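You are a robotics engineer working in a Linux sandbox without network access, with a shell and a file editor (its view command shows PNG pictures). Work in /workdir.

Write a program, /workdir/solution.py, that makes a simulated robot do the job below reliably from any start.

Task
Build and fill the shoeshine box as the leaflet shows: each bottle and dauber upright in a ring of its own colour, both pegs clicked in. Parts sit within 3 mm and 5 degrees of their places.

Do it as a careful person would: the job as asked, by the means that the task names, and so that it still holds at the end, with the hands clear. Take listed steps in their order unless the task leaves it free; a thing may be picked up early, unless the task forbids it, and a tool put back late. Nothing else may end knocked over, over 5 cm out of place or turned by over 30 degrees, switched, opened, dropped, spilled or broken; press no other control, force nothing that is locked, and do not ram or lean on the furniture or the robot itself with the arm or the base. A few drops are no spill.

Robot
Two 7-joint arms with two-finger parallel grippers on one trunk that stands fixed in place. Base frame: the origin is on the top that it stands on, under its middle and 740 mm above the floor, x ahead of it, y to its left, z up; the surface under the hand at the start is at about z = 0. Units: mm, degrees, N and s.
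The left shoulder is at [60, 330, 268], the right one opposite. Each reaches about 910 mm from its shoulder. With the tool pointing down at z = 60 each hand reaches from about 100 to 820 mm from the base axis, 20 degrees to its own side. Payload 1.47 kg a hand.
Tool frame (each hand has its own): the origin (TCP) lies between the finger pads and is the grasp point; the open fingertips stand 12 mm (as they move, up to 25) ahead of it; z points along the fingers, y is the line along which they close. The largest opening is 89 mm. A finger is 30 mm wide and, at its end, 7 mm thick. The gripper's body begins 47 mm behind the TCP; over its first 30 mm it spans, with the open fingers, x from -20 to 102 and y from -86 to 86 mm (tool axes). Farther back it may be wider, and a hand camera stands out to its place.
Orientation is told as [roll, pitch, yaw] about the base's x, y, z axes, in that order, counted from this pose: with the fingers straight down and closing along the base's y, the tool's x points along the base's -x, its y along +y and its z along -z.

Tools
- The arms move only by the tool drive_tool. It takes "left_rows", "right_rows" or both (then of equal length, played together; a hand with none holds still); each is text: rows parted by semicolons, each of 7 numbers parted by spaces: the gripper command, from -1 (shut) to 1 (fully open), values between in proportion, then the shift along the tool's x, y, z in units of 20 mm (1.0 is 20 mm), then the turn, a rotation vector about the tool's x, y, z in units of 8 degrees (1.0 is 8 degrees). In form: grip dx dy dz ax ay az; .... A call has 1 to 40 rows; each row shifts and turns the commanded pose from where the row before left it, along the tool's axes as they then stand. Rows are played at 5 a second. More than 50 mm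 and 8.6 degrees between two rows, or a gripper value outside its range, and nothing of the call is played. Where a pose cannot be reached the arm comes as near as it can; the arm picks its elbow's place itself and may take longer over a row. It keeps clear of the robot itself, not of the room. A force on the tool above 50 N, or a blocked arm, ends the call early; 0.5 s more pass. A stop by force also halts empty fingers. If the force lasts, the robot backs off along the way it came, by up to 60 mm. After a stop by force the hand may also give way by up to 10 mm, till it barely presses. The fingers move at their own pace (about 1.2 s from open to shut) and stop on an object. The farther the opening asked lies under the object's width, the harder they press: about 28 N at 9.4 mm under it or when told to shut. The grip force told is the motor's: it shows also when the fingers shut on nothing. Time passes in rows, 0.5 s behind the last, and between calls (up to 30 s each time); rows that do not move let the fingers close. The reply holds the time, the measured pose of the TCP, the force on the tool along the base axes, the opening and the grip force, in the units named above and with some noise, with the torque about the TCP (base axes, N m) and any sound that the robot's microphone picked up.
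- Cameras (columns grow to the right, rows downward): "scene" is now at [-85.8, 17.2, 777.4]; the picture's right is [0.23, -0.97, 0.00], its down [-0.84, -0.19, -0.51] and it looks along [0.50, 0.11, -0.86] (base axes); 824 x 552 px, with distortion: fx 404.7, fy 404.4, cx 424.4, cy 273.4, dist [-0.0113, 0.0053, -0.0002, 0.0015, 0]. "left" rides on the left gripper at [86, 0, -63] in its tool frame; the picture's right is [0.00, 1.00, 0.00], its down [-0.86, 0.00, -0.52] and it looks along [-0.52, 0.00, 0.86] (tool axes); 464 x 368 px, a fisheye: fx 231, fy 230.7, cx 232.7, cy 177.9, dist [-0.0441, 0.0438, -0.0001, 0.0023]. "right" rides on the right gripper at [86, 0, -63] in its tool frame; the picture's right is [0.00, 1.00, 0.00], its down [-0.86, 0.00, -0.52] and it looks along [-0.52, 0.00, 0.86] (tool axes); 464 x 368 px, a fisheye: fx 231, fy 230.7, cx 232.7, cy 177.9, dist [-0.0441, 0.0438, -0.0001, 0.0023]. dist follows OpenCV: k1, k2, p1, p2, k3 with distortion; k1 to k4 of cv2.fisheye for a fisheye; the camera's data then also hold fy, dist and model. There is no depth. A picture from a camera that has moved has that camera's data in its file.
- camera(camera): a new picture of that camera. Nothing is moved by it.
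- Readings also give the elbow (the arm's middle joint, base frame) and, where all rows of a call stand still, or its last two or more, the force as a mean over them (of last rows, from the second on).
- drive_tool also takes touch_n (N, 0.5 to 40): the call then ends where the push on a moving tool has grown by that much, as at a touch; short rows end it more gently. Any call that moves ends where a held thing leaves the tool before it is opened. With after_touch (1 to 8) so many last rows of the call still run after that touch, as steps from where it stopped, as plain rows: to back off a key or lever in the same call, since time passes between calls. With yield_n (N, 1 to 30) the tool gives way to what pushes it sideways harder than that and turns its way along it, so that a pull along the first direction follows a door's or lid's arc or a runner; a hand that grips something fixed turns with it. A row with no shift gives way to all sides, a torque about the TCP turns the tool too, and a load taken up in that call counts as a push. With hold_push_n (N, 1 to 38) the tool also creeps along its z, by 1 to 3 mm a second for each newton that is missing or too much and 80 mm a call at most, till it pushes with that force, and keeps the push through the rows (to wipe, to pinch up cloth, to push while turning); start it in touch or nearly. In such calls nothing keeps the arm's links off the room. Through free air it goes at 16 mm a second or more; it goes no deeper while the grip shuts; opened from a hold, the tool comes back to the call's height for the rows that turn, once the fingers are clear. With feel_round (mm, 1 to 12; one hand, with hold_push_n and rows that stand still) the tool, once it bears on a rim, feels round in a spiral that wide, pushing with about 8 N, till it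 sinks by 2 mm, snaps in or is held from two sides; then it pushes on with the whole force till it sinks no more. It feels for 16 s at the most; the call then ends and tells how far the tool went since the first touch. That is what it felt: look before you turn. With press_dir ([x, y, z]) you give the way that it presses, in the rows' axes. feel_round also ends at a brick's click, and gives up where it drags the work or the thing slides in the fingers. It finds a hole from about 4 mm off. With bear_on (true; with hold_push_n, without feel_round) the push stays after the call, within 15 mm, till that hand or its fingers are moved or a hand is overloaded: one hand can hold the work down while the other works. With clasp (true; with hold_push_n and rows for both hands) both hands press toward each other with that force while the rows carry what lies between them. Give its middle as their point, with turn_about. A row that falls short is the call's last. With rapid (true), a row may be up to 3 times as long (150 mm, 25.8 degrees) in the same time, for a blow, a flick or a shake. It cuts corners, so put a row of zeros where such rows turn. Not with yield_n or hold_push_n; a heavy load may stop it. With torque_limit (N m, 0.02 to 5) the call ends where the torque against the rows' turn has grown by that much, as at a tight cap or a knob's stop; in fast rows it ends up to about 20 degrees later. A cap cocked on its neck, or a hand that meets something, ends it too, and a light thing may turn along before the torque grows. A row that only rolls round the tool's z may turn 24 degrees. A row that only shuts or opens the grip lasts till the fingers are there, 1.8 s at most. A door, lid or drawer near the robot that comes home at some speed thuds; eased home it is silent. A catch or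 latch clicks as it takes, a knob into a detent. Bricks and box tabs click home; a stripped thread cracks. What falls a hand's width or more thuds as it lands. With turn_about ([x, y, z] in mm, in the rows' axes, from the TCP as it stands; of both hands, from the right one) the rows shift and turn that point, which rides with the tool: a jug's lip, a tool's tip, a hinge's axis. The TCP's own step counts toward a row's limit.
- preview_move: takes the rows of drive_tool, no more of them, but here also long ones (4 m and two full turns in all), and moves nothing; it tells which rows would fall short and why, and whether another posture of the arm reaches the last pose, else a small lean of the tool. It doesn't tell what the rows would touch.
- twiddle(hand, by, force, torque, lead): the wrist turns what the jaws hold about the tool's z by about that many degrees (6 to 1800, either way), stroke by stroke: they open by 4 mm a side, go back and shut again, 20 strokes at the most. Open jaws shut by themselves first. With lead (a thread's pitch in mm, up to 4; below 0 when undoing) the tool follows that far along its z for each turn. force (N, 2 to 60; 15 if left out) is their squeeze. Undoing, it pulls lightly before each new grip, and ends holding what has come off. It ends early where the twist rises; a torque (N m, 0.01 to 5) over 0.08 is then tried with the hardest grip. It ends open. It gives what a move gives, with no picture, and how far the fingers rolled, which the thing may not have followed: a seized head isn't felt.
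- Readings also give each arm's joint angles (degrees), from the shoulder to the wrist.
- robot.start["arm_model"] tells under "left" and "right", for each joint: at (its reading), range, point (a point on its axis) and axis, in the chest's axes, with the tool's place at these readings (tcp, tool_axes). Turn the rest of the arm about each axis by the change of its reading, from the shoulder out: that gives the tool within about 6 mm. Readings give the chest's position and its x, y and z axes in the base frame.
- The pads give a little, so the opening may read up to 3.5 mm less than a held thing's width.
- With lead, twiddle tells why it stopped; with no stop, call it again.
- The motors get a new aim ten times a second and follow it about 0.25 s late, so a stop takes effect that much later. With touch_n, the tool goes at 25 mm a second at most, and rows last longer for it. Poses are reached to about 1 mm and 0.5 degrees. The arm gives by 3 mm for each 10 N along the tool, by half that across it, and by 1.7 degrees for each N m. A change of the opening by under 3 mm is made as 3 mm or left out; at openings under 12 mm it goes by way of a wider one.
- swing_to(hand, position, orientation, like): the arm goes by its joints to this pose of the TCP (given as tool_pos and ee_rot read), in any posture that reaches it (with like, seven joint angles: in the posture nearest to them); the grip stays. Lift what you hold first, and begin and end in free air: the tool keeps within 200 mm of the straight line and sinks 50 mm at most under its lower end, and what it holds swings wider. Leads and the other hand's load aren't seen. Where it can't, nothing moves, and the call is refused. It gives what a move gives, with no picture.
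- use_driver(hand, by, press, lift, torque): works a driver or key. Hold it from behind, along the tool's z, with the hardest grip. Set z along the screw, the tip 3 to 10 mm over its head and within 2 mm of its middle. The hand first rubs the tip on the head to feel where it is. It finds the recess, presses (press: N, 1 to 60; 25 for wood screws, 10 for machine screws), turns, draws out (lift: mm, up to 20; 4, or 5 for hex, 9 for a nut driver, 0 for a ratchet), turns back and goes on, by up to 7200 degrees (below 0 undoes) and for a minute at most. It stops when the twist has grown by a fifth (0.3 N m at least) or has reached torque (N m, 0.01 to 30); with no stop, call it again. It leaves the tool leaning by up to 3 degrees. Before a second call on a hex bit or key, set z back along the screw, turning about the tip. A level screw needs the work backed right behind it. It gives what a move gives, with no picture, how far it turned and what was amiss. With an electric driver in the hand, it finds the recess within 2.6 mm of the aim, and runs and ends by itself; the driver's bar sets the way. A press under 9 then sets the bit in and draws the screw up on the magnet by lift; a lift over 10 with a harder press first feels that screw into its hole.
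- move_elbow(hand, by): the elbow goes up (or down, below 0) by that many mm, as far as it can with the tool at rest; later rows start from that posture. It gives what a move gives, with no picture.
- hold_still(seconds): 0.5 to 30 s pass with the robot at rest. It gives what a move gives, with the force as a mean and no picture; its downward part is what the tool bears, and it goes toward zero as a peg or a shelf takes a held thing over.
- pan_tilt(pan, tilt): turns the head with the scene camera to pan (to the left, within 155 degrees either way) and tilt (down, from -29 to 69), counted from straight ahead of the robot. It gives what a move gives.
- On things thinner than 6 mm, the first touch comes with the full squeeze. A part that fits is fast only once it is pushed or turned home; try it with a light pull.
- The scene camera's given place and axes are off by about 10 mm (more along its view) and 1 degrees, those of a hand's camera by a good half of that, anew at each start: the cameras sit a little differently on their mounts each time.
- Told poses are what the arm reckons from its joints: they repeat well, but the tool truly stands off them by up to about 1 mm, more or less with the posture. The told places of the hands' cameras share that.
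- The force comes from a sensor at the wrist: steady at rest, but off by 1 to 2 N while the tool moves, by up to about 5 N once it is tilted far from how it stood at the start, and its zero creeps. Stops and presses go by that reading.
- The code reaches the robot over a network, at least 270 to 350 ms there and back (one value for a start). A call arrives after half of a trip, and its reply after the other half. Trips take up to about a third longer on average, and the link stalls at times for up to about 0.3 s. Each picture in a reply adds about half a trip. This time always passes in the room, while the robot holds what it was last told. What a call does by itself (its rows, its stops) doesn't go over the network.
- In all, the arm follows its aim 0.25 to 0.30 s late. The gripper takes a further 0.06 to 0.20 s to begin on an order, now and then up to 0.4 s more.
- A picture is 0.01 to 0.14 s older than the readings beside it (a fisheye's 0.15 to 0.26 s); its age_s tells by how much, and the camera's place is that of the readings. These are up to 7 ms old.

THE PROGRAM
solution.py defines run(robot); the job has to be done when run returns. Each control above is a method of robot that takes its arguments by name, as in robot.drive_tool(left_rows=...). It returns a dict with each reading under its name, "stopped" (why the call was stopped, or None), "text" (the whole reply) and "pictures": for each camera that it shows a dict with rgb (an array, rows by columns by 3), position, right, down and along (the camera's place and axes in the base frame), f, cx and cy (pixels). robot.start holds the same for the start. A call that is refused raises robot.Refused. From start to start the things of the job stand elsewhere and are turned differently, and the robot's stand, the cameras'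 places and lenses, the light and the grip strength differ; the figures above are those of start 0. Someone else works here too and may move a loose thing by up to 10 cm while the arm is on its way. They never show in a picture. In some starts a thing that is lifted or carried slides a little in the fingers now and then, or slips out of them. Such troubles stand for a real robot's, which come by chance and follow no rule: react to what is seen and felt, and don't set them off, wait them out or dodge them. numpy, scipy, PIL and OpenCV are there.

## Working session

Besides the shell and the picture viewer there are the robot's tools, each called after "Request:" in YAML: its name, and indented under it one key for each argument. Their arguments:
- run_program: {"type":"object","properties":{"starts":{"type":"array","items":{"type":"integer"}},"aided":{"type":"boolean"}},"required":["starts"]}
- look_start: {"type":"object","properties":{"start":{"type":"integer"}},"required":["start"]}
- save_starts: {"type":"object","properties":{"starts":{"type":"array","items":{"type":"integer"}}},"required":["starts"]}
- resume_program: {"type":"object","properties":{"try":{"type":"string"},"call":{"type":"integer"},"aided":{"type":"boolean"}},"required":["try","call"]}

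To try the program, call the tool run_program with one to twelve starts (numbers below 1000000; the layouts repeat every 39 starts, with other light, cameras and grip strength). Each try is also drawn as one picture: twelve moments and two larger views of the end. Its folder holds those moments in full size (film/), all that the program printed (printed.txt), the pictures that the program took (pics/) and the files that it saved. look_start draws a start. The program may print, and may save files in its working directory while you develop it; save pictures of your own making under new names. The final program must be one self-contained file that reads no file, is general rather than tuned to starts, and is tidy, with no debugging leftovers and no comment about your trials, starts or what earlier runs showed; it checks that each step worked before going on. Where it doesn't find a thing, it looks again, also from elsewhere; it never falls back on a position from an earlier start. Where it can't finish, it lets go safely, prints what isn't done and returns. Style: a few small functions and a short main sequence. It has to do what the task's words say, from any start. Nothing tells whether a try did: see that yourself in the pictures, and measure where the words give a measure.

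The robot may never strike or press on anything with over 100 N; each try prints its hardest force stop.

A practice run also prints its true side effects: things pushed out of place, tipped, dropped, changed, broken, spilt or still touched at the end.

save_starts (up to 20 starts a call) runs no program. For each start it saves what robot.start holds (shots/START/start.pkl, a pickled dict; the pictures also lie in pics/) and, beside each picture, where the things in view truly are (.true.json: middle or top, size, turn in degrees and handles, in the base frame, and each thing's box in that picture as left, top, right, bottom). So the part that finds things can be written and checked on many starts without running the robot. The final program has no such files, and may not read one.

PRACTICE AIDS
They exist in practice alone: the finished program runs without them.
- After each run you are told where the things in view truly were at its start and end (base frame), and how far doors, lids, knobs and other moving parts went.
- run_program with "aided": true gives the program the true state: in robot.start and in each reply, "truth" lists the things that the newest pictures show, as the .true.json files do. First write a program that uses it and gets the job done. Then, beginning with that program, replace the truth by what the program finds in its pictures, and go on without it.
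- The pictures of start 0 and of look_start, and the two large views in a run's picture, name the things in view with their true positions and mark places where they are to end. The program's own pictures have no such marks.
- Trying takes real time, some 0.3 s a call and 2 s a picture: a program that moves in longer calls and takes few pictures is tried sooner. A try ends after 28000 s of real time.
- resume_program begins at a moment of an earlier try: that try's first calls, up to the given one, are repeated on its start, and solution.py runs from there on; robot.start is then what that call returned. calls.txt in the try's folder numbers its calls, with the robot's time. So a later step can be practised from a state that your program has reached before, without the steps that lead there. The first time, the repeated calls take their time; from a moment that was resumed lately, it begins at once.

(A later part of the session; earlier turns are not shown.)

```bash
cd /workdir; cat src/c_see.py; cat dev/run.py
```

```text
# ---------------------------------------------------------------- seeing

CAMERA = pose(86.25, 0, -63, pitch=-31.17) @ pose(yaw=90)


class Thing:
    def __init__(self, kind, T, colour=None):
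        self.kind, self.pose, self.colour, self.shape = kind, T, colour, SHAPES[kind]
        self.hinge = np.eye(4)

    def __str__(self):
        return f'{self.colour} {self.kind}' if self.colour else self.kind

    def middle(self):
        return placed(self.pose, [0, 0, self.shape.height / 2])

    def level(self):
        """Count the thing's steps from its middle, along the axes of the table."""
        self.hinge = inv(self.pose) @ pose(*self.middle())
        return self

    def hides(self, points, eye):
        back = inv(self.pose)
        return self.shape.hides(placed(back, points), placed(back, eye))


class Picture:
    """A hand camera's picture. Its mount is the correction that leads from the told place to the true one."""

    def __init__(self, data, mount):
        self.data, self.mount, self.rgb = data, mount, data['rgb']
        self.told = pose(*data['position'])
        self.told[:3, :3] = Rotation.from_matrix(np.c_[data['right'], data['down'], data['along']]).as_matrix()
        self.light = (self.rgb.astype(np.float32) / 255) ** 1.3

    @property
    def pose(self):
        return self.told @ self.mount

    def project(self, points):
        d = self.data
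        x, y, z = np.moveaxis(placed(inv(self.pose), points), -1, 0)
        r = np.hypot(x, y) + 1e-9
        angle = np.minimum(np.arctan2(r, z), 1.5)
        scale = angle * np.polyval(np.r_[d['dist'][::-1], 1], angle ** 2) / r
        return np.stack([d['cx'] + d['f'] * x * scale, d['cy'] + d['fy'] * y * scale], -1)

    def frame(self, opening):
        """Mark where the picture shows neither the hand nor the dark rim of the lens."""
        self.open = np.zeros(self.rgb.shape[:2], np.uint8)
        cv2.circle(self.open, (int(self.data['cx']), int(self.data['cy'])), 236, 1, -1)
        self.open[:4] = self.open[-4:] = self.open[:, :4] = self.open[:, -4:] = 0
        return self.leave_out(moved(self.told @ inv(CAMERA), hand_balls(opening)))

    def leave_out(self, spheres):
        local = placed(inv(self.pose), spheres[:, :3])
        ahead = local[:, 2] > spheres[:, 3] + 12
        size = 1.1 * self.data['f'] * np.arcsin(spheres[ahead, 3] / norm(local[ahead], axis=1)) + 3
        for (u, v), r in zip(self.project(spheres[ahead, :3]), size):
            cv2.circle(self.open, (int(u), int(v)), int(r), 0, -1)
        return self

    def balance(self):
        """Tints (red over green, green over blue, brightness) as they differ from the grey of the table."""
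        self.leave_out(np.vstack([MAST, COLUMNS]))
        table = self.project(np.array(list(product(range(0, 700, 8), range(-600, 600, 8), [0]))))
        red, green, blue = np.log(cv2.GaussianBlur(self.rgb, (0, 0), .6).astype(np.float32) + 8).transpose(2, 0, 1)
        self.tints = np.dstack([red - green, green - blue, np.maximum(np.maximum(red, green), blue)])
        seen, grey = sample(self.tints, table[sample(self.open, table) > 0]), np.zeros(3)
        for _ in range(3):
            off = norm((seen - grey)[:, :2], axis=1)
            grey = np.median(seen[off <= np.quantile(off, .35)], axis=0)
        self.tints -= np.float32(grey)
        self.likes = {}
        return self

    def like(self, material):
        """How much each pixel looks like this material."""
        if material not in self.likes:
            middle, spread = np.float32(MATERIALS[material])
            self.likes[material] = 1 / (1 + (((self.tints - middle) ** 2) @ spread ** -2) ** 3)
        return self.likes[material]

    def beside(self, things):
        """Where the picture shows none of these things."""
        free = self.open.copy()
        for thing in things:
            for solid in thing.shape.solids:
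                corners = placed(thing.pose, np.vstack(solid))
                hull = cv2.convexHull(self.project(np.vstack(corners + corners[:, None]) / 2).round().astype(np.int32))
                cv2.fillConvexPoly(free, hull, 0)
                cv2.polylines(free, [hull], True, 0, 2)
        return free

    def match(self, thing, others, reach):
        """For points on the thing's edges: how their pixel moves with them, the gap to an edge, and its strength."""
        eye = self.pose[:3, 3]
        edges = thing.shape.edges(placed(inv(thing.pose), eye))
        points, ways = placed(thing.pose, edges[:, :3]), edges[:, 3:] @ thing.pose[:3, :3].T
        pixels = self.project(points)
        seen = sample(self.open, pixels) > 0
        for other in others:
            if other is not thing:
                seen[seen] = ~other.hides(points[seen], eye)
        points, ways, pixels = points[seen], ways[seen], pixels[seen]
        slope = self.project(points[:, None] + np.eye(3)) - pixels[:, None]
        way = np.einsum('ni,nij->nj', ways, slope)
        way /= norm(way, axis=1, keepdims=True) + 1e-9
        across = way[:, ::-1] * [-1, 1]
        aside, ahead = [abs(a @ pixels.T - (a * pixels).sum(1, keepdims=True)) for a in (across, way)]
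        lone = ~((aside > .5) & (aside < 3) & (ahead < 2.2)).any(1) | (reach > 3)
        gap, strength = self.nearest_edge(pixels[lone], way[lone], across[lone], reach)
        return points[lone], np.einsum('nij,nj->ni', slope[lone], across[lone]), gap, strength

    def nearest_edge(self, pixels, way, across, reach):
        steps = np.arange(-reach - 2, reach + 2.1, .5)
        line = pixels[:, None] + steps[:, None] * across[:, None]
        light = sum(sample(self.light, line + k * way[:, None], cv2.INTER_CUBIC) for k in (-1.2, 0, 1.2)) / 3
        light = light * 200 / (abs(light).mean((1, 2), keepdims=True) + 1e-3) ** .23
        rise = norm(light[:, 4:] + light[:, 3:-1] - light[:, 1:-3] - light[:, :-4], axis=2) / 5
        steps, rows, expected = steps[3:-3], np.arange(len(pixels)), np.zeros(len(pixels))
        if reach > 4:
            shifts = np.array([s for s in product(steps[::2], repeat=2) if norm(s) <= steps[-1]])
            votes = np.minimum(rise, 20)[rows, np.rint(2 * (shifts @ across.T - steps[0])).astype(int) + 1].sum(1)
            expected = across @ shifts[np.argmax(votes * (1 - .1 * norm(shifts, axis=1) / reach))]
        peaks = (rise[:, 1:-1] >= rise[:, :-2]) & (rise[:, 1:-1] > rise[:, 2:])
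        worth = peaks * np.sqrt(rise[:, 1:-1]) * np.exp(-((steps - expected[:, None]) / min(reach, 4)) ** 2)
        best = worth.argmax(1)
        a, b, c = rise[rows, best], rise[rows, best + 1], rise[rows, best + 2]
        gap = steps[best] + np.clip(.25 * (a - c) / (a - 2 * b + c - 1e-9), -.5, .5)
        return gap, np.clip((b - 4) / 10, 0, 1) * peaks[rows, best]


def sample(image, pixels, method=cv2.INTER_NEAREST):
    if not pixels.size:
        return np.zeros(pixels.shape[:-1] + image.shape[2:])
    values = cv2.remap(image, pixels.reshape(len(pixels), -1, 2).astype(np.float32), None, method)
    return values.reshape(pixels.shape[:-1] + image.shape[2:])


def levers(T, points, pulls):
    """How the pulls at these points grow with a step of the body at pose T."""
    pulls = pulls @ T[:3, :3]
    return np.c_[pulls, np.radians(np.cross(placed(inv(T), points), pulls))]


def fit(slacks, pictures, others=(), reaches=(10, 4, 2, 2), mount_slack=(0,) * 6):
    """Move the things, each within its slack, till their edges lie on those in the pictures.

    Gives for each thing the share of its edges that were found there.
    """
    things = list(slacks)
    firmness = 1 / (np.concatenate([*slacks.values(), mount_slack]) + 1e-3) ** 2
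    gone = np.zeros(len(firmness))
    for reach in reaches:
        blocks = []
        for picture, (k, thing) in product(pictures, enumerate(things)):
            points, pulls, gap, strength = picture.match(thing, {*things, *others}, reach)
            block = np.zeros((len(gap), len(gone)))
            block[:, 6 * k:6 * k + 6] = levers(thing.pose @ thing.hinge, points, pulls)
            block[:, -6:] = -levers(picture.pose, points, pulls)
            blocks.append((block, gap, strength, np.full(len(gap), k)))
        slope, gap, strength, owner = map(np.concatenate, zip(*blocks))
        step = np.zeros(len(gone))
        for width in reach * np.array([1, .5, .25, .2, .2]):
            weighted = slope.T * strength / (1 + ((slope @ step - gap) / width) ** 2)
            step = np.linalg.solve(weighted @ slope + np.diag(firmness), weighted @ gap - firmness * gone)
        gone += step
        for thing, own in zip(things, step.reshape(-1, 6)):
            thing.pose = thing.pose @ thing.hinge @ screw(own) @ inv(thing.hinge)
        pictures[0].mount[:] = pictures[0].mount @ screw(step[-6:])
    found = (strength > .2) & (abs(slope @ step - gap) < 1)
    return [found[owner == k].sum() / max((owner == k).sum(), 25) for k in range(len(things))]


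# ---------------------------------------------------------------- finding

MATERIALS = {  # the middle and the spread of their tints
    'oak': ((.31, .35, 0), (.13, .16, 1)), 'walnut': ((.33, .24, -.3), (.14, .17, 1)),
    'pine': ((.17, .33, .15), (.11, .15, .7)), 'brass': ((.25, .85, 0), (.22, .36, 1)),
    'paper': ((.05, .08, .5), (.12, .14, .33)), 'black': ((.02, 0, -1.2), (.13, .13, .9)),
    'brown': ((.37, .22, -.4), (.16, .17, .9)), 'red': ((.95, .03, 0), (.42, .17, 1)),
    'blue': ((-.24, -.48, -.2), (.25, .28, 1)),
}
STANDING = {  # materials, or None for the thing's own colour, and the heights where they show
    'frame': (('walnut', 11), ('walnut', 125)), 'plate': (('pine', 7),), 'rest': (('walnut', 15), ('brass', 26)),
    'bar': (('oak', 23),), 'board': (('oak', 49),), 'block': (('pine', 31),), 'leaflet': (('paper', 8),),
    'bottle': ((None, 86), (None, 55)), 'dauber': ((None, 78), ('pine', 34)), 'peg': (('brass', 36),),
}
LYING = {  # the same for fallen things, and from where to where along the thing
    'bottle': ((None, 18, 42, 87), ('paper', 18, 17, 42), (None, 18, 0, 17)), 'peg': (('brass', 7),),
    'dauber': ((None, 12, 55, 86), ('pine', 12, 16, 55), ('black', 12, 0, 16)), 'board': (('oak', 7),),
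}
FALLEN = {'bottle': pose(-44, 0, 17.8, pitch=90), 'dauber': pose(-43, 0, 11.8, pitch=90),
          'peg': pose(-20, 0, 3.8, pitch=80), 'board': pose(0, 25, 4, roll=90)}
COLOURS = ('black', 'brown', 'red', 'blue')
ROUND = ('bottle', 'dauber', 'peg')
YAWS = {'plate': range(0, 360, 4), 'rest': range(0, 360, 4), 'frame': range(0, 180, 3), 'bar': range(0, 180, 3),
        'board': range(0, 180, 2), 'block': range(0, 180, 10), 'leaflet': range(-30, 31, 2)}
TABLE = (-40, 800, -800, 800)
CELL = 2.5


def layer(pictures, masks, material, z, area):
    """From above: how much the pictures agree that this material is at height z."""
    size = [int((area[k + 1] - area[k]) / CELL / 4) for k in (0, 2)]
    x, y = np.meshgrid(*[area[2 * k] + (np.arange(size[k]) * 4 + 1.5) * CELL for k in (0, 1)])
    total, views = 0, .4
    for picture, mask in zip(pictures, masks):
        pixels = cv2.resize(picture.project(np.dstack([x, y, z + 0 * x])), None, fx=4, fy=4)
        total, views = total + sample(mask * picture.like(material), pixels, cv2.INTER_LINEAR), views + sample(mask, pixels)
    return np.float32(total / views)


def stencil(shape, rest, z, low=0, high=999):
    """From above: weights for the resting shape's section at height z, and against a band around it."""
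    reach = int(norm(placed(rest, shape.lines[:, :3])[:, :2], axis=1).max() / CELL) + 6
    x, y = np.meshgrid(*[np.arange(-reach, reach + 1) * CELL] * 2)
    own = placed(inv(rest), np.dstack([x, y, z + 0 * x]))
    inside = shape.contains(own) & (own[..., 2] > low) & (own[..., 2] < high)
    band = ndimage.binary_dilation(inside, iterations=5) & ~ndimage.binary_dilation(inside)
    return np.float32(inside / inside.sum() - band / band.sum())


def spot(thing, pictures, known, area=TABLE, foot=0, fallen=False):
    """Put the thing where the pictures look most like it, apart from the known things. Gives the likeness."""
    rest, looks = (FALLEN[thing.kind], LYING[thing.kind]) if fallen else (pose(), STANDING[thing.kind])
    masks, best = [p.beside(known) for p in pictures], -1
    pairs = [(layer(pictures, masks, material or thing.colour, foot + where[0], area), stencil(thing.shape, rest, *where))
             for material, *where in looks]
    for yaw in YAWS.get(thing.kind, range(0, 360, 10) if fallen else [0]):
        turn = cv2.getRotationMatrix2D((len(pairs[0][1]) // 2,) * 2, -yaw, 1)
        score = np.mean([cv2.filter2D(seen, -1, cv2.warpAffine(weights, turn, weights.shape), borderType=cv2.BORDER_REPLICATE)
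                         for seen, weights in pairs], axis=0)
        _, top, _, (u, v) = cv2.minMaxLoc(score)
        if top > best:
            best, thing.pose = top, pose(area[0] + u * CELL, area[2] + v * CELL, foot, yaw) @ rest
    return best


def find(thing, pictures, known):
    """Find a thing that stands on the table, or a board in its rack. Gives whether it is clearly seen there."""
    likeness = spot(thing, pictures, known, foot=6 * (thing.kind == 'board'))
    share = fit({thing.level(): (10, 10, 0, 0, 0, 0 if thing.kind in ROUND else 5)}, pictures, known, (5, 3, 2))[0]
    return likeness + share + 2 * cover(thing, pictures) > (.75 if thing.kind == 'peg' else 1.25)


def cover(thing, pictures):
    """How much more the pictures show the thing's materials within its outline than just outside."""
    inside, outside = [0], [0]
    for picture in pictures:
        like = np.max([picture.like(m or thing.colour) for m, *_ in STANDING[thing.kind] + LYING.get(thing.kind, ())], axis=0)
        own = picture.open - picture.beside([thing])
        inside.append(like[own > 0])
        outside.append(like[cv2.dilate(own, np.ones((7, 7))) * picture.open > own])
    return np.hstack(inside).mean() - np.hstack(outside).mean()


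def around(points, margin):
    return np.clip(np.c_[np.min(points, 0) - margin, np.max(points, 0) + margin][:2].T, TABLE[::2], TABLE[1::2]).T.ravel()


def search(thing, pictures, known, hunches, area):
    """Find a thing that may stand, lie or lean on something. Gives how well its edges and colours fit there."""
    guesses, middle, results = list(hunches), pose(z=thing.shape.height / 2), []
    for foot, fallen in product((0, 12, 46), {False, thing.kind in FALLEN}):
        spot(thing, pictures, [t for t in known if not foot or t.kind not in ('frame', 'plate', 'rack')], area, foot, fallen)
        guesses.append(thing.pose)
    for T, (pitch, roll) in product(guesses, [(0, 0), (0, 180), (0, 25), (0, -25), (20, 0), (-20, 0)]):
        thing.pose = T @ middle @ pose(pitch=pitch, roll=roll) @ inv(middle)
        share = fit({thing.level(): (10, 10, 10, 15, 15, 10)}, pictures, known, (10, 6, 4, 4))[0]
        points = placed(thing.pose, thing.shape.lines[:, :3])
        bulk = np.vstack([points, .25 * points + .75 * thing.middle()])
        inside = sum(t.shape.contains(placed(inv(t.pose), bulk), 2.5).mean() for t in known)
        sunk, in_robot = max(0, -points[:, 2].min()), clearance(np.r_[thing.middle(), 0][None], []) < -10
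        results.append((share + 2 * cover(thing, pictures) - 4 * inside - sunk / 25 - in_robot, pose(z=sunk) @ thing.pose))
    score, T = max(results, key=lambda r: r[0])
    thing.pose = T @ pose(yaw=np.degrees(np.arctan2(T[2, 1], T[2, 0])) * (thing.kind in ROUND))
    if thing.kind == 'board' and T[2, 2] < 0:
        thing.pose = T @ middle @ pose(roll=180) @ inv(middle)
    return score
exec(open('/workdir/dev/lib.py').read())
import traceback
LOG=open('log.txt','w'); N=[0]; TRUTH={}; TIME={}; SEEN={}; JOB=[None]; T0=time.time()
def log(*a): print(*a,file=LOG,flush=True)
def f1(v): return '['+' '.join('%.1f'%x for x in np.ravel(v))+']'
class Spy:
    def __init__(s,r): s.r=r; s.start=r.start; s.Refused=r.Refused
    def __getattr__(s,k):
        def call(**kw):
            N[0]+=1
            t0=time.time()
            try: r=getattr(s.r,k)(**kw); TIME[k]=TIME.get(k,0)+np.array([1,time.time()-t0])
            except s.r.Refused as e: log(N[0],k,'REFUSED',e); raise
            if r.get('truth'): TRUTH['t']=r['truth']; changes(r['truth'])
            h='left' if 'left_rows' in kw or kw.get('hand')=='left' else 'right'
            opt={a:b for a,b in kw.items() if not a.endswith('rows') and a!='press_dir'}
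            if 'feel_round' in kw: log('  ',N[0],{a:b for a,b in r.items() if not a.startswith(('left','right','chest','head','text','pict','truth'))})
            snd={a:b for a,b in r.items() if a=='heard'}
            if k=='drive_tool' and (opt or r['stopped']) or snd: log('  ',N[0],h[0],opt,f1(r[h+'_tool_pos']),'F',f1(r[h+'_wrist_force']),'M',r[h+'_moment'],'w',r[h+'_grip_width'],snd or '',(r['stopped'] or '')[:160])
            elif r.get('stopped'): log('  ',N[0],k,r['stopped'])
            elif k=='preview_move' and 'every row is in reach' not in r: log('  ',N[0],r['text'][:300])
            return r
        return call
ALL=[]
def changes(ts):
    for t in ts:
        if t['name'] not in KIND or any(o['name']==t['name'] and norm(np.subtract(o['centre'],t['centre']))<15 for o in ALL): continue
        if t['foot_top_z'][0]<9:
            if JOB[0] and len(ALL)>15: log(N[0],'NEWPLACE',t['name'],t['centre'],t['foot_top_z'],t['yaw'],'tools',*[f1(a.tool[:3,3]) for a in JOB[0].arms])
            ALL.append(t)
def true_err(t):
    c=[o for o in TRUTH.get('t',[]) if KIND.get(o['name'])==t.kind]
    if not c: return ''
    o=min(c,key=lambda o:norm(o['centre']-t.middle())); e=t.middle()-o['centre']
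    return ' err%s'%f1(e)+(' tilt%.0f/%.0f'%(np.degrees(np.arccos(np.clip(t.pose[2,2],-1,1))),o['tilt']) if t.kind in ROUND or o['tilt']>3 else ' %.1f'%((yaw_of(t.pose)-o['yaw']+90)%180-90))
QUIET=[0]
_fit=fit
def fit(slacks,pictures,others=(),*a,**k):
    before={t:t.pose for t in slacks}; r=_fit(slacks,pictures,others,*a,**k)
    if len(pictures)<5 and not QUIET[0]:
        log('  ',N[0],'fit%d'%len(pictures),' | '.join('%s %s q%.2f%s'%(t,f1(between(before[t]@t.hinge,t.pose@t.hinge)),q,true_err(t)) for t,q in zip(slacks,r)))
        p=pictures[-1]; old=SEEN.setdefault(N[0],[p.open,{}]); old[1].update({t:(before[t],slacks[t]) for t in slacks if t not in old[1]})
        pickle.dump((p.data,p.mount,old[0],[(t.kind,t.colour,old[1].get(t,[t.pose])[0],t.pose,t.hinge,old[1].get(t,[0,None])[1]) for t in {*old[1],*others}]),open('fit%03d.pkl'%N[0],'wb'))
    return r
_search=search
def search(thing,pictures,known,hunches,*a):
    QUIET[0]=1; t0=time.time(); r=_search(thing,pictures,known,hunches,*a); QUIET[0]=0
    log(N[0],'search%d'%len(pictures),thing,'q%.2f'%r,f1(thing.middle()),true_err(thing),'%.0fs'%(time.time()-t0))
    pickle.dump(([(p.data,p.mount) for p in pictures],(thing.kind,thing.colour,thing.pose),[(t.kind,t.colour,t.pose) for t in known],hunches,a,TRUTH.get('t')),open('search%03d_%s.pkl'%(N[0],str(thing).replace(' ','')),'wb'))
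    return r
def dump(s): pickle.dump(([(t.kind,t.colour,t.pose,t.hinge) for t in s.built],[(t.kind,t.colour,t.pose,t.hinge) for t in s.about],[(t.kind,t.colour,t.pose,t.hinge) for t in s.loose],[{k:v for k,v in vars(a).items() if k in('mount','bias','opening','model','held','pinch')} for a in s.arms],s.loose.index(s.last) if s.last in s.loose else None),open('state%03d.pkl'%N[0],'wb'))
def traced(name):
    f=getattr(Job,name)
    def g(s,*a,**k):
        JOB[0]=s
        def show(x):
            if isinstance(x,Grip):
                T=a[1].pose@x.tool; return '%s twist%.0f lean%.0f w%.0f'%(f1(T[:3,3]),a[0].twist(T),np.degrees(np.arcsin(-T[2,0])),x.width)
            return x.name if isinstance(x,Arm) else '' if isinstance(x,np.ndarray) else x
        log(N[0],name,*[show(x) for x in a if not isinstance(x,list)])
        try: return f(s,*a,**k)
        except Failed as e: log(N[0],name,'FAILED',e); raise
        finally:
            dump(s)
            if name=='survey': log('mounts',*[f1(between(np.eye(4),a.mount)) for a in s.arms])
    setattr(Job,name,g)
for _n in('survey','take','put','set_down','hand_over','review','drag','press'): traced(_n)
DROPS=[]; RNG=np.random.default_rng()
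_put=Job.put
def put(s,arm,thing):
    if thing.kind in DROPS:
        DROPS.remove(thing.kind); T=pose(z=-RNG.uniform(0,60))@above(arm.tool); arm.move(T)
        if RNG.random()<.5: arm.move(above(T))
        G=arm.hub(s.goals(thing)[0]); d=(G-arm.tool)[:2,3]; d=d/norm(d)*RNG.uniform(0,14)
        rows='; '.join('%.3f %.4f %.4f %.4f 0 0 0'%((arm.pinch+6)/44.5-1,*(arm.tool[:3,:3].T@[*d,0]/20)) for _ in range(4))
        arm.call(arm.robot.drive_tool,**{arm.name+'_rows':rows}); arm.robot.hold_still(seconds=1); arm.fingers(0); log(N[0],'DROPPED',thing,f1(arm.tool[:3,3]),f1(d)); raise Failed('dropped on purpose')
    return _put(s,arm,thing)
Job.put=put
_fi=Arm.fingers
def fingers(s,w):
    r=_fi(s,w); log('  ',N[0],'fingers',w,'->',s.width,r or ''); return r
Arm.fingers=fingers
_in=Job.insert
def insert(s,arm,thing,base,seat,turn,legs):
    r=_in(s,arm,thing,base,seat,turn,legs); log(N[0],'insert',r,f1(between(base.pose@seat@turn,arm.tool@arm.held))); return r
Job.insert=insert
_lo=Arm.lower
def lower(s,T,*a):
    r=_lo(s,T,*a); log('  ',N[0],'lower %.1f'%r); return r
Arm.lower=lower
_run=run; REVIEWS=5
def run(robot):
    try: _run(Spy(robot))
    finally: log('END',N[0],'real %.0f'%(time.time()-T0),TIME)
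def resumed(robot,name,n):
    b,a,l,arms,*last=pickle.load(open('/workdir/runs/%s/state%03d.pkl'%(name,n),'rb')); spy=Spy(robot); N[0]=n
    spy.start=dict(robot.start,arm_model={'left':arms[0]['model'],'right':arms[1]['model']}); job=Job(spy); JOB[0]=job
    def mk(k,c,T,h): t=Thing(k,T,c); t.hinge=h; return t
    job.built,job.about,job.loose=[[mk(*x) for x in g] for g in(b,a,l)]
    for arm,d in zip(job.arms,arms): vars(arm).update(d); arm.read(spy.start)
    if last and last[0] is not None: job.last=job.loose[last[0]]
    return job
def truth_of(kind,near):
    return min([o for o in TRUTH['t'] if KIND.get(o['name'])==kind],key=lambda o:norm(np.subtract(o['centre'],near[:3,3])))
def bench(robot,name,n,count,size=(1.5,1.5,.5),seed=0,job=None):
    job=job or resumed(robot,name,n); arm=[a for a in job.arms if a.holds()][0]; thing=job.last; rng=np.random.default_rng(seed); w=Job.watch; res=[]
    def watch(s,arm,thing,base,pictures):
        r=w(s,arm,thing,base,pictures)
        if len(pictures)==2:
            e=rng.choice([-1,1],3)*size*rng.uniform(.5,1,3); F=s.part('frame').pose; F=pose(*arm.tool[:2,3],0,yaw_of(F)); s.shift_box(F@pose(e[0],e[1],yaw=e[2])@inv(F)); log(N[0],'INJECT',f1(e))
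        return r
    Job.watch=watch
    for k in range(count):
        n0=N[0]; ok=job.insert(arm,thing,*job.approach(arm,thing)); res.append((bool(ok),n0)); arm.move(pose(z=55)@arm.tool,pace=8)
    Job.watch=w; print(thing,res); return job,arm,thing
```

```bash
cd /workdir; cat dev/s.sh dev/l.sh; for s in 123 129 135 152 146 143; do echo "=== $s"; grep -v '^   ' runs/035_start$s/log.txt | cut -c1-170 | head -70; done
```

```text
#!/bin/bash
# s.sh RUN : compact summary per try
for d in /workdir/runs/$1*; do echo "== $(basename $d) $(tail -1 $d/log.txt | cut -c1-20)"; awk '/^[0-9]+ (take|set_down|hand_over|review|drag)/&&!/FAILED/{ if($2=="take") printf "%s%s:%s%s",sep,$1,substr($3,1,1),($5~/^\[/?substr($4,1,3):substr($4,1,3)"-"substr($5,1,1)); else printf " %s:%s",$1,toupper($2); sep=" "} /^[0-9]+ insert/{if($3!="True")printf "!"} /FAILED|REFUSED|heard.: .[^s]|left the|leaves|DROPPED|^[0-9]+ search|force on the tool (is|rose|went)/{printf "\n   %s\n",substr($0,1,170)} END{print ""}' $d/log.txt | grep -v '^ *$'; done
#!/bin/bash
# l.sh RUN FROM TO
d=/workdir/runs/$1; [ -d $d ] || d=$(ls -d /workdir/runs/$1* | head -1)
awk -v a=${2:-0} -v b=${3:-99999} '$1+0>=a&&$1+0<=b' $d/log.txt | sed -E -e "s/stopped in row ([0-9]*) \([a-z]* hand\): the force on the tool changed.*/TOUCH\1/" -e "s/-?\b0\.0\b/0/g; s/ +/ /g; s/\{'touch_n': /t/; s/\}//" | cut -c1-${W:-200}
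=== 123
DROPS ['board', 'peg', 'plate', 'peg']
0 survey
mounts [1.5 -0.1 4.2 -0.1 0.0 0.0] [4.9 -0.7 -18.5 0.2 0.2 -0.2]
37 take right board [290.6 -440.2 54.0] twist-65 lean-0 w8
49 DROPPED board [291.8 -425.1 244.4] [0.2 3.8]
50 review
83 search12 board q1.62 [291.0 -438.7 29.2]  err[-0.0 -0.7 -1.8] -0.0 99s
102 search3 board q1.63 [292.1 -438.3 32.6]  err[1.1 -0.3 1.6] 0.0 5s
102 take right board [291.7 -438.2 55.6] twist-65 lean-0 w8
110 NEWPLACE top bar [401.0, -411.0, 19.0] [0.0, 38.0] -97.0 tools [289.2 709.4 359.6] [290.1 -436.0 124.9]
111 put right board
125 insert True [0.3 0.4 7.5 -0.6 0.2 -0.0]
127 press board 
133 press FAILED it is not felt in its seat
133 put FAILED it is not felt in its seat
134 review
166 search12 bar q2.17 [401.3 -410.8 19.3]  err[0.3 0.2 0.3] -0.4 21s
184 search3 bar q2.40 [401.5 -412.0 20.0]  err[0.5 -1.0 1.0] -0.3 7s
184 search12 board q1.76 [235.7 -87.9 37.1]  err[-0.3 0.1 -0.9] -0.2 24s
204 search3 board q1.52 [237.3 -88.7 39.1]  err[1.3 -0.7 1.1] -0.3 6s
204 search12 board q1.33 [235.0 -93.9 37.2]  err[-1.0 -5.9 -0.8] -0.2 30s
225 search3 board q1.68 [237.4 -85.0 39.7]  err[1.4 3.0 1.7] -0.3 5s
225 press board 
232 press FAILED it is not felt in its seat
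233 review
265 search12 board q1.76 [236.1 -88.2 37.1]  err[0.1 -0.2 -0.9] -0.2 37s
285 search3 board q1.51 [236.6 -88.6 39.5]  err[0.6 -0.6 1.5] -0.3 5s
285 search12 board q1.41 [236.9 -441.1 29.6]  err[-3.1 -1.1 -1.4] 0.2 34s
305 search3 board q1.55 [240.6 -439.8 32.4]  err[0.6 0.2 1.4] -0.0 5s
305 press board 
313 press FAILED it is not felt in its seat
314 review
346 search12 board q1.75 [237.2 -88.1 37.3]  err[1.2 -0.1 -0.7] -0.2 23s
366 search3 board q1.53 [236.3 -88.6 39.2]  err[0.3 -0.6 1.2] -0.3 5s
366 search12 board q1.20 [240.6 -440.4 27.7]  err[0.6 -0.4 -3.3] 0.1 20s
386 search3 board q1.54 [240.6 -439.8 32.3]  err[0.6 0.2 1.3] -0.0 12s
386 press board 
394 press FAILED it is not felt in its seat
395 review
427 search12 board q1.77 [236.1 -88.2 37.4]  err[0.1 -0.2 -0.6] -0.2 25s
447 search3 board q1.54 [236.9 -88.7 39.5]  err[0.9 -0.7 1.5] -0.3 7s
447 search12 board q1.39 [237.2 -441.3 29.7]  err[-2.8 -1.3 -1.3] 0.3 20s
467 search3 board q1.58 [240.5 -439.9 32.5]  err[0.5 0.1 1.5] -0.0 6s
467 press board 
475 press FAILED it is not felt in its seat
END 480 real 1716 {'drive_tool': array([183.  , 516.54]), 'swing_to': array([143.  , 414.57]), 'preview_move': array([46.  , 22.19]), 'camera': array([107.  , 199.05]), '
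=== 129
DROPS ['board', 'peg', 'plate', 'peg']
0 survey
mounts [2.2 5.8 -0.2 -0.2 0.4 0.2] [-2.3 2.0 -19.6 -0.0 0.1 0.1]
37 take right board [238.6 -341.2 58.6] twist94 lean-30 w8
50 DROPPED board [248.6 -305.6 289.7] [2.5 9.0]
50 review
83 search12 board q2.17 [223.8 -335.1 24.2]  err[-2.2 0.9 0.2] tilt87/90 102s
103 search3 board q2.49 [224.1 -335.6 24.4]  err[-1.9 0.4 0.4] tilt89/90 5s
103 take right board [189.1 -401.8 58.6] twist119 lean-30 w8
112 set_down right board
120 NEWPLACE side board [231.0, 1.0, 26.0] [1.0, 51.0] -90.0 tools [290.4 710.0 359.8] [229.5 -64.4 96.7]
122 take right board [230.0 -30.0 48.0] twist30 lean-0 w8
131 put right board
145 insert True [-1.0 -0.2 3.8 0.2 0.1 -0.1]
147 press board 
153 press FAILED it is not felt in its seat
153 put FAILED it is not felt in its seat
154 review
187 search12 board q2.08 [222.4 -334.9 25.4]  err[-3.6 1.1 1.4] tilt85/90 18s
207 search3 board q2.11 [223.4 -335.3 23.9]  err[-2.6 0.7 -0.1] tilt89/90 5s
207 search12 board q1.62 [295.7 16.0 36.4]  err[-1.3 0.0 -1.6] 0.2 20s
231 search3 board q1.57 [295.9 15.3 37.7]  err[-1.1 -0.7 -0.3] 0.2 12s
231 press board 
244 take right board [217.4 -217.6 47.9] twist-123 lean-45 w50
253 take FAILED the fingers missed it
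254 review
287 search12 board q2.17 [205.4 -330.3 24.5]  err[-1.6 0.7 0.5] tilt89/90 33s
307 search3 board q2.23 [205.1 -330.7 23.9]  err[-1.9 0.3 -0.1] tilt88/90 12s
307 take right board [253.3 -229.7 44.7] twist37 lean-0 w50
317 take FAILED the fingers missed it
318 review
351 search12 board q2.10 [195.1 -325.7 24.4]  err[-1.9 0.3 0.4] tilt89/90 32s
371 search3 board q2.26 [194.9 -325.8 23.7]  err[-2.1 0.2 -0.3] tilt88/90 10s
371 take right board [248.7 -227.7 44.4] twist32 lean-0 w50
381 take FAILED the fingers missed it
382 review
415 search12 board q2.13 [218.0 -333.8 24.6]  err[-2.0 1.2 0.6] tilt89/90 24s
435 search3 board q2.24 [218.0 -334.2 23.3]  err[-2.0 0.8 -0.7] tilt89/90 18s
435 take right board [166.4 -440.1 47.2] twist112 lean-45 w50
445 take FAILED the fingers missed it
END 451 real 1576 {'swing_to': array([134.  , 389.98]), 'preview_move': array([39.  , 18.91]), 'drive_tool': array([176.  , 516.23]), 'camera': array([101.  , 195.02]), '
=== 135
DROPS ['board', 'peg', 'bar', 'board']
0 survey
mounts [-1.5 5.5 -2.9 -0.0 -0.3 0.3] [-3.8 0.3 -14.3 0.4 -0.5 -0.5]
37 take right board [239.0 -140.1 54.0] twist43 lean0 w8
50 DROPPED board [265.9 -103.0 290.1] [6.3 9.3]
50 review
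82 search12 board q1.51 [248.6 -127.0 43.3]  err[-1.4 0.0 -1.7] 0.1 87s
101 search3 board q1.74 [248.9 -126.9 44.8]  err[-1.1 0.1 -0.2] 0.2 25s
106 take left board [248.4 -127.0 67.8] twist-22 lean0 w8
119 NEWPLACE side board [272.0, -121.0, 27.0] [5.0, 48.0] -90.0 tools [249.8 -115.3 290.8] [288.3 -711.1 359.6]
120 DROPPED board [249.6 -115.5 290.8] [0.4 2.6]
120 review
153 search12 board q1.41 [274.1 -120.2 50.2]  err[2.1 0.8 23.2] tilt72/41 21s
171 search3 board q1.67 [292.1 -140.4 30.9]  err[-0.9 -0.4 -0.1] tilt8/9 13s
171 search12 board q1.25 [283.5 -140.8 31.4]  err[-9.5 -0.8 0.4] tilt27/9 44s
189 search3 board q1.12 [259.7 -122.4 42.2]  err[-12.3 -1.4 15.2] tilt87/41 5s
189 drag board
189 drag FAILED no hand reaches it
190 review
222 search12 board q1.38 [274.1 -120.1 49.8]  err[2.1 0.9 22.8] tilt72/41 35s
240 search3 board q1.57 [293.6 -140.5 30.7]  err[0.6 -0.5 -0.3] tilt5/9 6s
240 search12 board q1.38 [290.1 -140.5 30.0]  err[-2.9 -0.5 -1.0] tilt12/9 26s
240 search12 board q1.07 [262.5 -121.6 28.9]  err[-9.5 -0.6 1.9] tilt73/41 21s
240 drag board
251 drag FAILED it had to be drawn clear first
252 review
285 search12 board q1.36 [284.1 -136.8 30.8]  err[-8.9 0.2 -0.2] tilt27/9 26s
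303 search3 board q1.53 [292.8 -136.2 31.0]  err[-0.2 0.8 -0.0] tilt7/9 10s
303 search12 board q1.35 [273.6 -120.3 47.7]  err[1.6 0.7 20.7] tilt71/41 36s
321 search3 board q1.32 [277.3 -122.8 43.0]  err[5.3 -1.8 16.0] tilt49/41 8s
326 take left board [264.0 -10.8 58.4] twist-31 lean-0 w50
336 take FAILED the fingers missed it
337 review
370 search12 board q1.39 [274.1 -120.6 50.1]  err[2.1 0.4 23.1] tilt71/41 28s
388 search3 board q1.67 [292.7 -137.1 30.8]  err[-0.3 -0.1 -0.2] tilt7/9 14s
388 search12 board q1.13 [270.8 -121.7 22.1]  err[-1.2 -0.7 -4.9] tilt43/41 43s
406 search3 board q1.06 [271.3 -121.4 26.6]  err[-0.7 -0.4 -0.4] tilt41/41 5s
406 drag board
406 drag FAILED no hand reaches it
END 411 real 1652 {'swing_to': array([135.  , 375.71]), 'preview_move': array([38.  , 20.65]), 'drive_tool': array([137.  , 435.98]), 'camera': array([ 99.  , 186.24]), '
=== 152
DROPS ['board', 'peg', 'board', 'peg']
0 survey
mounts [-0.2 3.1 -2.3 -0.3 0.4 0.1] [1.3 4.6 13.5 0.3 -0.5 0.2]
36 take right board [291.9 -240.3 54.0] twist69 lean0 w8
49 DROPPED board [300.0 -191.3 289.9] [2.0 12.0]
49 review
81 search12 board q1.59 [291.7 -237.7 29.8]  err[1.7 -0.7 -1.2] 0.3 101s
100 search3 board q1.63 [291.7 -239.4 32.0]  err[1.7 -2.4 1.0] 0.3 17s
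100 take right board [291.4 -239.5 55.0] twist69 lean-0 w8
112 NEWPLACE side board [258.0, -225.0, 27.0] [5.0, 48.0] -90.0 tools [288.7 710.2 360.1] [291.5 -239.3 289.7]
114 DROPPED board [299.5 -193.6 289.2] [1.9 11.4]
114 review
146 search12 board q1.60 [256.6 -223.7 34.9]  err[-1.4 1.3 7.9] tilt53/41 22s
166 search3 board q1.29 [238.3 -241.2 31.7]  err[1.3 -1.2 0.7] tilt8/9 11s
166 search12 board q1.54 [256.9 -224.7 30.9]  err[-1.1 0.3 3.9] tilt52/41 51s
187 search3 board q1.09 [256.7 -224.8 30.9]  err[-1.3 0.2 3.9] tilt75/41 8s
187 take right board [260.9 -336.5 52.7] twist91 lean1 w50
197 take FAILED the fingers missed it
198 review
231 search12 board q1.58 [246.9 -241.5 34.6]  err[3.9 -1.5 3.6] tilt29/9 34s
251 search3 board q1.34 [243.9 -240.9 31.6]  err[0.9 -0.9 0.6] tilt8/9 6s
251 search12 board q1.79 [248.9 -224.6 32.1]  err[-8.1 0.4 1.1] 0.0 31s
265 search2 board q1.28 [253.2 -216.3 48.9]  err[-3.8 8.7 17.9] 1.0 8s
265 take right board [262.8 -185.5 68.5] twist-124 lean-2 w8
275 take FAILED the fingers missed it
276 review
309 search12 board q1.54 [246.4 -237.6 33.6]  err[3.4 1.4 2.6] tilt31/9 39s
329 search3 board q1.41 [244.0 -240.6 31.4]  err[1.0 -1.6 0.4] tilt8/9 10s
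329 search12 board q1.75 [249.5 -225.7 33.0]  err[-7.5 -1.7 2.0] 0.0 37s
343 search2 board q1.45 [257.1 -224.1 39.9]  err[0.1 -0.1 8.9] 0.6 6s
343 drag board
343 drag FAILED no hand reaches it
344 review
377 search12 board q1.56 [250.7 -225.7 31.6]  err[-6.3 -1.7 0.6] 0.1 34s
397 search3 board q1.36 [258.5 -226.7 32.3]  err[1.5 -2.7 1.3] -0.0 9s
397 search12 board q1.46 [248.4 -240.9 31.2]  err[5.4 -1.9 0.2] tilt24/9 50s
413 search2 board q1.27 [244.1 -286.0 60.3]  err[1.1 -47.0 29.3] tilt28/9 4s
413 take right board [255.9 -375.9 81.6] twist110 lean13 w8
423 take FAILED the fingers missed it
END 429 real 1632 {'swing_to': array([130.  , 344.68]), 'preview_move': array([38.  , 18.01]), 'drive_tool': array([158.  , 454.15]), 'camera': array([101. , 197.6]), 'ho
=== 146
DROPS ['board', 'peg', 'bar', 'board']
0 survey
mounts [2.3 2.0 -6.9 0.1 -0.3 0.1] [-3.4 -3.8 -0.1 0.1 0.5 -0.3]
36 take right board [239.3 -288.8 58.6] twist-103 lean-30 w8
48 DROPPED board [251.9 -248.6 278.4] [2.8 9.8]
49 review
82 search12 board q2.08 [221.3 -281.5 23.6]  err[-1.7 -1.5 -0.4] tilt87/90 107s
102 search3 board q2.14 [222.6 -280.4 24.0]  err[-0.4 -0.4 -0.0] tilt87/90 5s
102 take right board [190.0 -260.1 58.6] twist-118 lean-30 w8
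111 set_down right board
119 NEWPLACE side board [472.0, 60.0, 25.0] [0.0, 50.0] 90.0 tools [289.1 710.2 359.6] [470.4 27.3 96.7]
126 take left board [470.0 60.0 48.0] twist-57 lean-0 w8
137 NEWPLACE side board [480.0, 63.0, 4.0] [0.0, 8.0] 90.0 tools [473.3 60.8 290.0] [289.3 -709.9 359.8]
139 DROPPED board [442.4 63.4 289.9] [-7.9 0.7]
139 review
172 search12 board q2.20 [481.8 61.8 4.6]  err[1.8 -1.2 0.6] tilt89/90 36s
192 search3 board q2.53 [481.1 62.7 5.8]  err[1.1 -0.3 1.8] tilt88/90 7s
192 search12 board q2.08 [220.3 -281.2 27.8]  err[-1.7 -1.2 3.8] tilt81/90 21s
218 search3 board q2.14 [221.1 -280.1 24.6]  err[-0.9 -0.1 0.6] tilt89/90 12s
218 take right board [220.1 -354.4 49.1] twist-83 lean-45 w50
222 take FAILED out of reach
222 take right board [219.9 -386.4 49.1] twist-72 lean-45 w50
224 take FAILED out of reach
224 take right board [219.8 -397.7 49.2] twist114 lean-45 w50
231 hand_over right board
234 NEWPLACE shoeshine frame [249.0, 111.0, 75.0] [0.0, 150.0] -85.0 tools [290.8 709.3 360.2] [326.9 -444.1 305.0]
237 NEWPLACE shoeshine frame [291.0, 135.0, 75.0] [0.0, 150.0] -66.0 tools [290.8 709.3 360.2] [331.8 -202.9 301.4]
238 take left board [573.4 -62.6 202.5] twist108 lean15 w8
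245 take FAILED the hand does not get down to it
246 hand_over FAILED the hand does not get down to it
247 set_down right board
248 swing_to REFUSED it found no way there; nothing moved
248 set_down FAILED out of reach
248 set_down right board
248 set_down FAILED there is no room to set it down
248 set_down right board
248 set_down FAILED there is no room to set it down
248 set_down right board
248 set_down FAILED there is no room to set it down
248 set_down right board
248 set_down FAILED there is no room to set it down
248 set_down right board
248 set_down FAILED there is no room to set it down
248 set_down right board
248 set_down FAILED there is no room to set it down
248 set_down right board
248 set_down FAILED there is no room to set it down
248 set_down right board
248 set_down FAILED there is no room to set it down
248 set_down right board
248 set_down FAILED there is no room to set it down
248 set_down right board
248 set_down FAILED there is no room to set it down
248 set_down right board
248 set_down FAILED there is no room to set it down
248 set_down right board
248 set_down FAILED there is no room to set it down
248 set_down right board
248 set_down FAILED there is no room to set it down
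248 set_down right board
248 set_down FAILED there is no room to set it down
248 set_down right board
248 set_down FAILED there is no room to set it down
248 set_down right board
248 set_down FAILED there is no room to set it down
248 set_down right board
248 set_down FAILED there is no room to set it down
248 set_down right board
248 set_down FAILED there is no room to set it down
248 set_down right board
=== 143
DROPS ['board', 'peg', 'rest', 'peg']
0 survey
mounts [3.2 2.6 -12.0 -0.5 -0.1 -0.2] [-4.0 -5.0 -0.9 0.4 -0.1 -0.6]
36 take right board [290.3 -290.8 54.0] twist80 lean0 w8
49 DROPPED board [298.5 -237.0 290.3] [2.0 13.6]
49 review
82 search12 board q1.58 [289.5 -291.4 29.6]  err[-0.5 -1.4 -1.4] -0.4 77s
101 search3 board q1.63 [290.4 -291.5 31.5]  err[0.4 -1.5 0.5] -0.4 6s
101 take right board [290.1 -291.6 54.5] twist80 lean-0 w8
110 put right board
124 insert True [0.2 -0.1 2.3 -0.2 -0.3 -0.2]
126 press board 
133 take right board [239.9 -289.0 58.6] twist-103 lean-30 w8
140 put right board
154 insert True [-0.6 -0.4 0.8 -0.5 -0.1 -0.3]
156 press board 
169 take left plate [487.9 499.0 32.0] twist73 lean-0 w16
177 put left plate
190 insert True [0.8 -0.4 1.3 0.1 0.1 -0.1]
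192 take left blue bottle [247.8 491.6 88.8] twist4 lean-0 w30
199 put left blue bottle
210 insert True [0.8 -0.1 0.3 -0.3 -0.2 -0.0]
212 take left red bottle [305.6 264.1 88.8] twist0 lean0 w30
219 put left red bottle
230 insert True [-0.2 -0.2 0.2 -0.1 -0.0 -0.1]
232 take left brown bottle [107.9 -59.8 88.8] twist-7 lean0 w30
240 put left brown bottle
251 insert True [0.4 -1.4 -0.2 -0.7 -0.3 -0.1]
253 take left black bottle [232.7 397.3 88.8] twist-6 lean0 w30
260 put left black bottle
271 insert True [-0.3 1.2 -0.0 0.3 -0.5 0.2]
273 take left red dauber [198.1 231.4 85.2] twist125 lean-15 w17
281 put left red dauber
292 insert True [-0.7 0.4 0.7 0.3 0.2 -0.0]
294 take left blue dauber [367.7 232.7 85.0] twist3 lean-0 w17
301 put left blue dauber
311 insert True [0.8 -0.3 1.0 -0.2 -0.0 0.1]
313 take left brown dauber [431.5 243.0 85.0] twist-2 lean-0 w17
320 put left brown dauber
330 insert True [0.5 -0.2 0.5 0.0 -0.4 -0.2]
332 take left black dauber [311.1 332.5 85.2] twist59 lean-15 w17
339 put left black dauber
350 insert True [1.0 1.1 1.2 -0.1 -0.3 -0.2]
357 take right bar [363.2 -323.8 47.5] twist89 lean-0 w14
365 put right bar
377 insert True [-0.1 0.5 0.6 -0.6 0.5 -0.1]
379 take right peg [453.8 -258.8 55.5] twist5 lean0 w18
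391 DROPPED peg [434.1 -221.5 285.1] [-4.6 9.4]
391 review
423 search12 peg q1.27 [450.3 -251.2 20.7]  err[0.3 -2.2 -0.3] tilt3/0 12s
441 search3 peg q2.01 [450.3 -250.6 21.6]  err[0.3 -1.6 0.6] tilt1/0 2s
441 take right peg [450.1 -250.4 56.6] twist6 lean-0 w18
451 NEWPLACE lock peg [463.0, -282.0, 21.0] [0.0, 41.0] -31.0 tools [290.4 710.2 360.4] [450.2 -250.1 283.3]
453 DROPPED peg [429.3 -206.3 283.5] [-5.5 11.0]
453 review
485 search12 peg q1.16 [463.6 -282.4 20.6]  err[0.6 -1.4 -0.4] tilt179/180 12s
503 search3 peg q1.85 [463.6 -282.8 21.5]  err[0.6 -1.8 0.5] tilt179/180 8s
503 take right peg [40.9 -123.2 55.5] twist-35 lean0 w18
512 put right peg
525 insert True [0.7 0.6 9.8 -1.0 0.3 0.3]
527 press peg 
540 take left peg [452.3 -259.7 29.2] twist-8 lean-61 w8
548 set_down left peg
551 swing_to REFUSED it found no way there; nothing moved
551 set_down FAILED out of reach
551 set_down left peg
552 swing_to REFUSED it found no way there; nothing moved
552 set_down FAILED out of reach
552 set_down left peg
553 swing_to REFUSED it found no way there; nothing moved
```

```bash
cd /workdir; ls runs/035_start123 | head -20; ls runs/035_start123/film
```

```text
calls.txt
film
film.png
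fit043.pkl
fit109.pkl
fit117.pkl
fit119.pkl
fit125.pkl
log.txt
pics
printed.txt
search083_board.pkl
search102_board.pkl
search166_bar.pkl
search184_bar.pkl
search184_board.pkl
search204_board.pkl
search225_board.pkl
search265_board.pkl
search285_board.pkl
00_0s.png
01_25s.png
02_75s.png
03_98s.png
04_141s.png
05_211s.png
06_305s.png
07_403s.png
08_594s.png
09_791s.png
10_1043s.png
11_1103s.png
```

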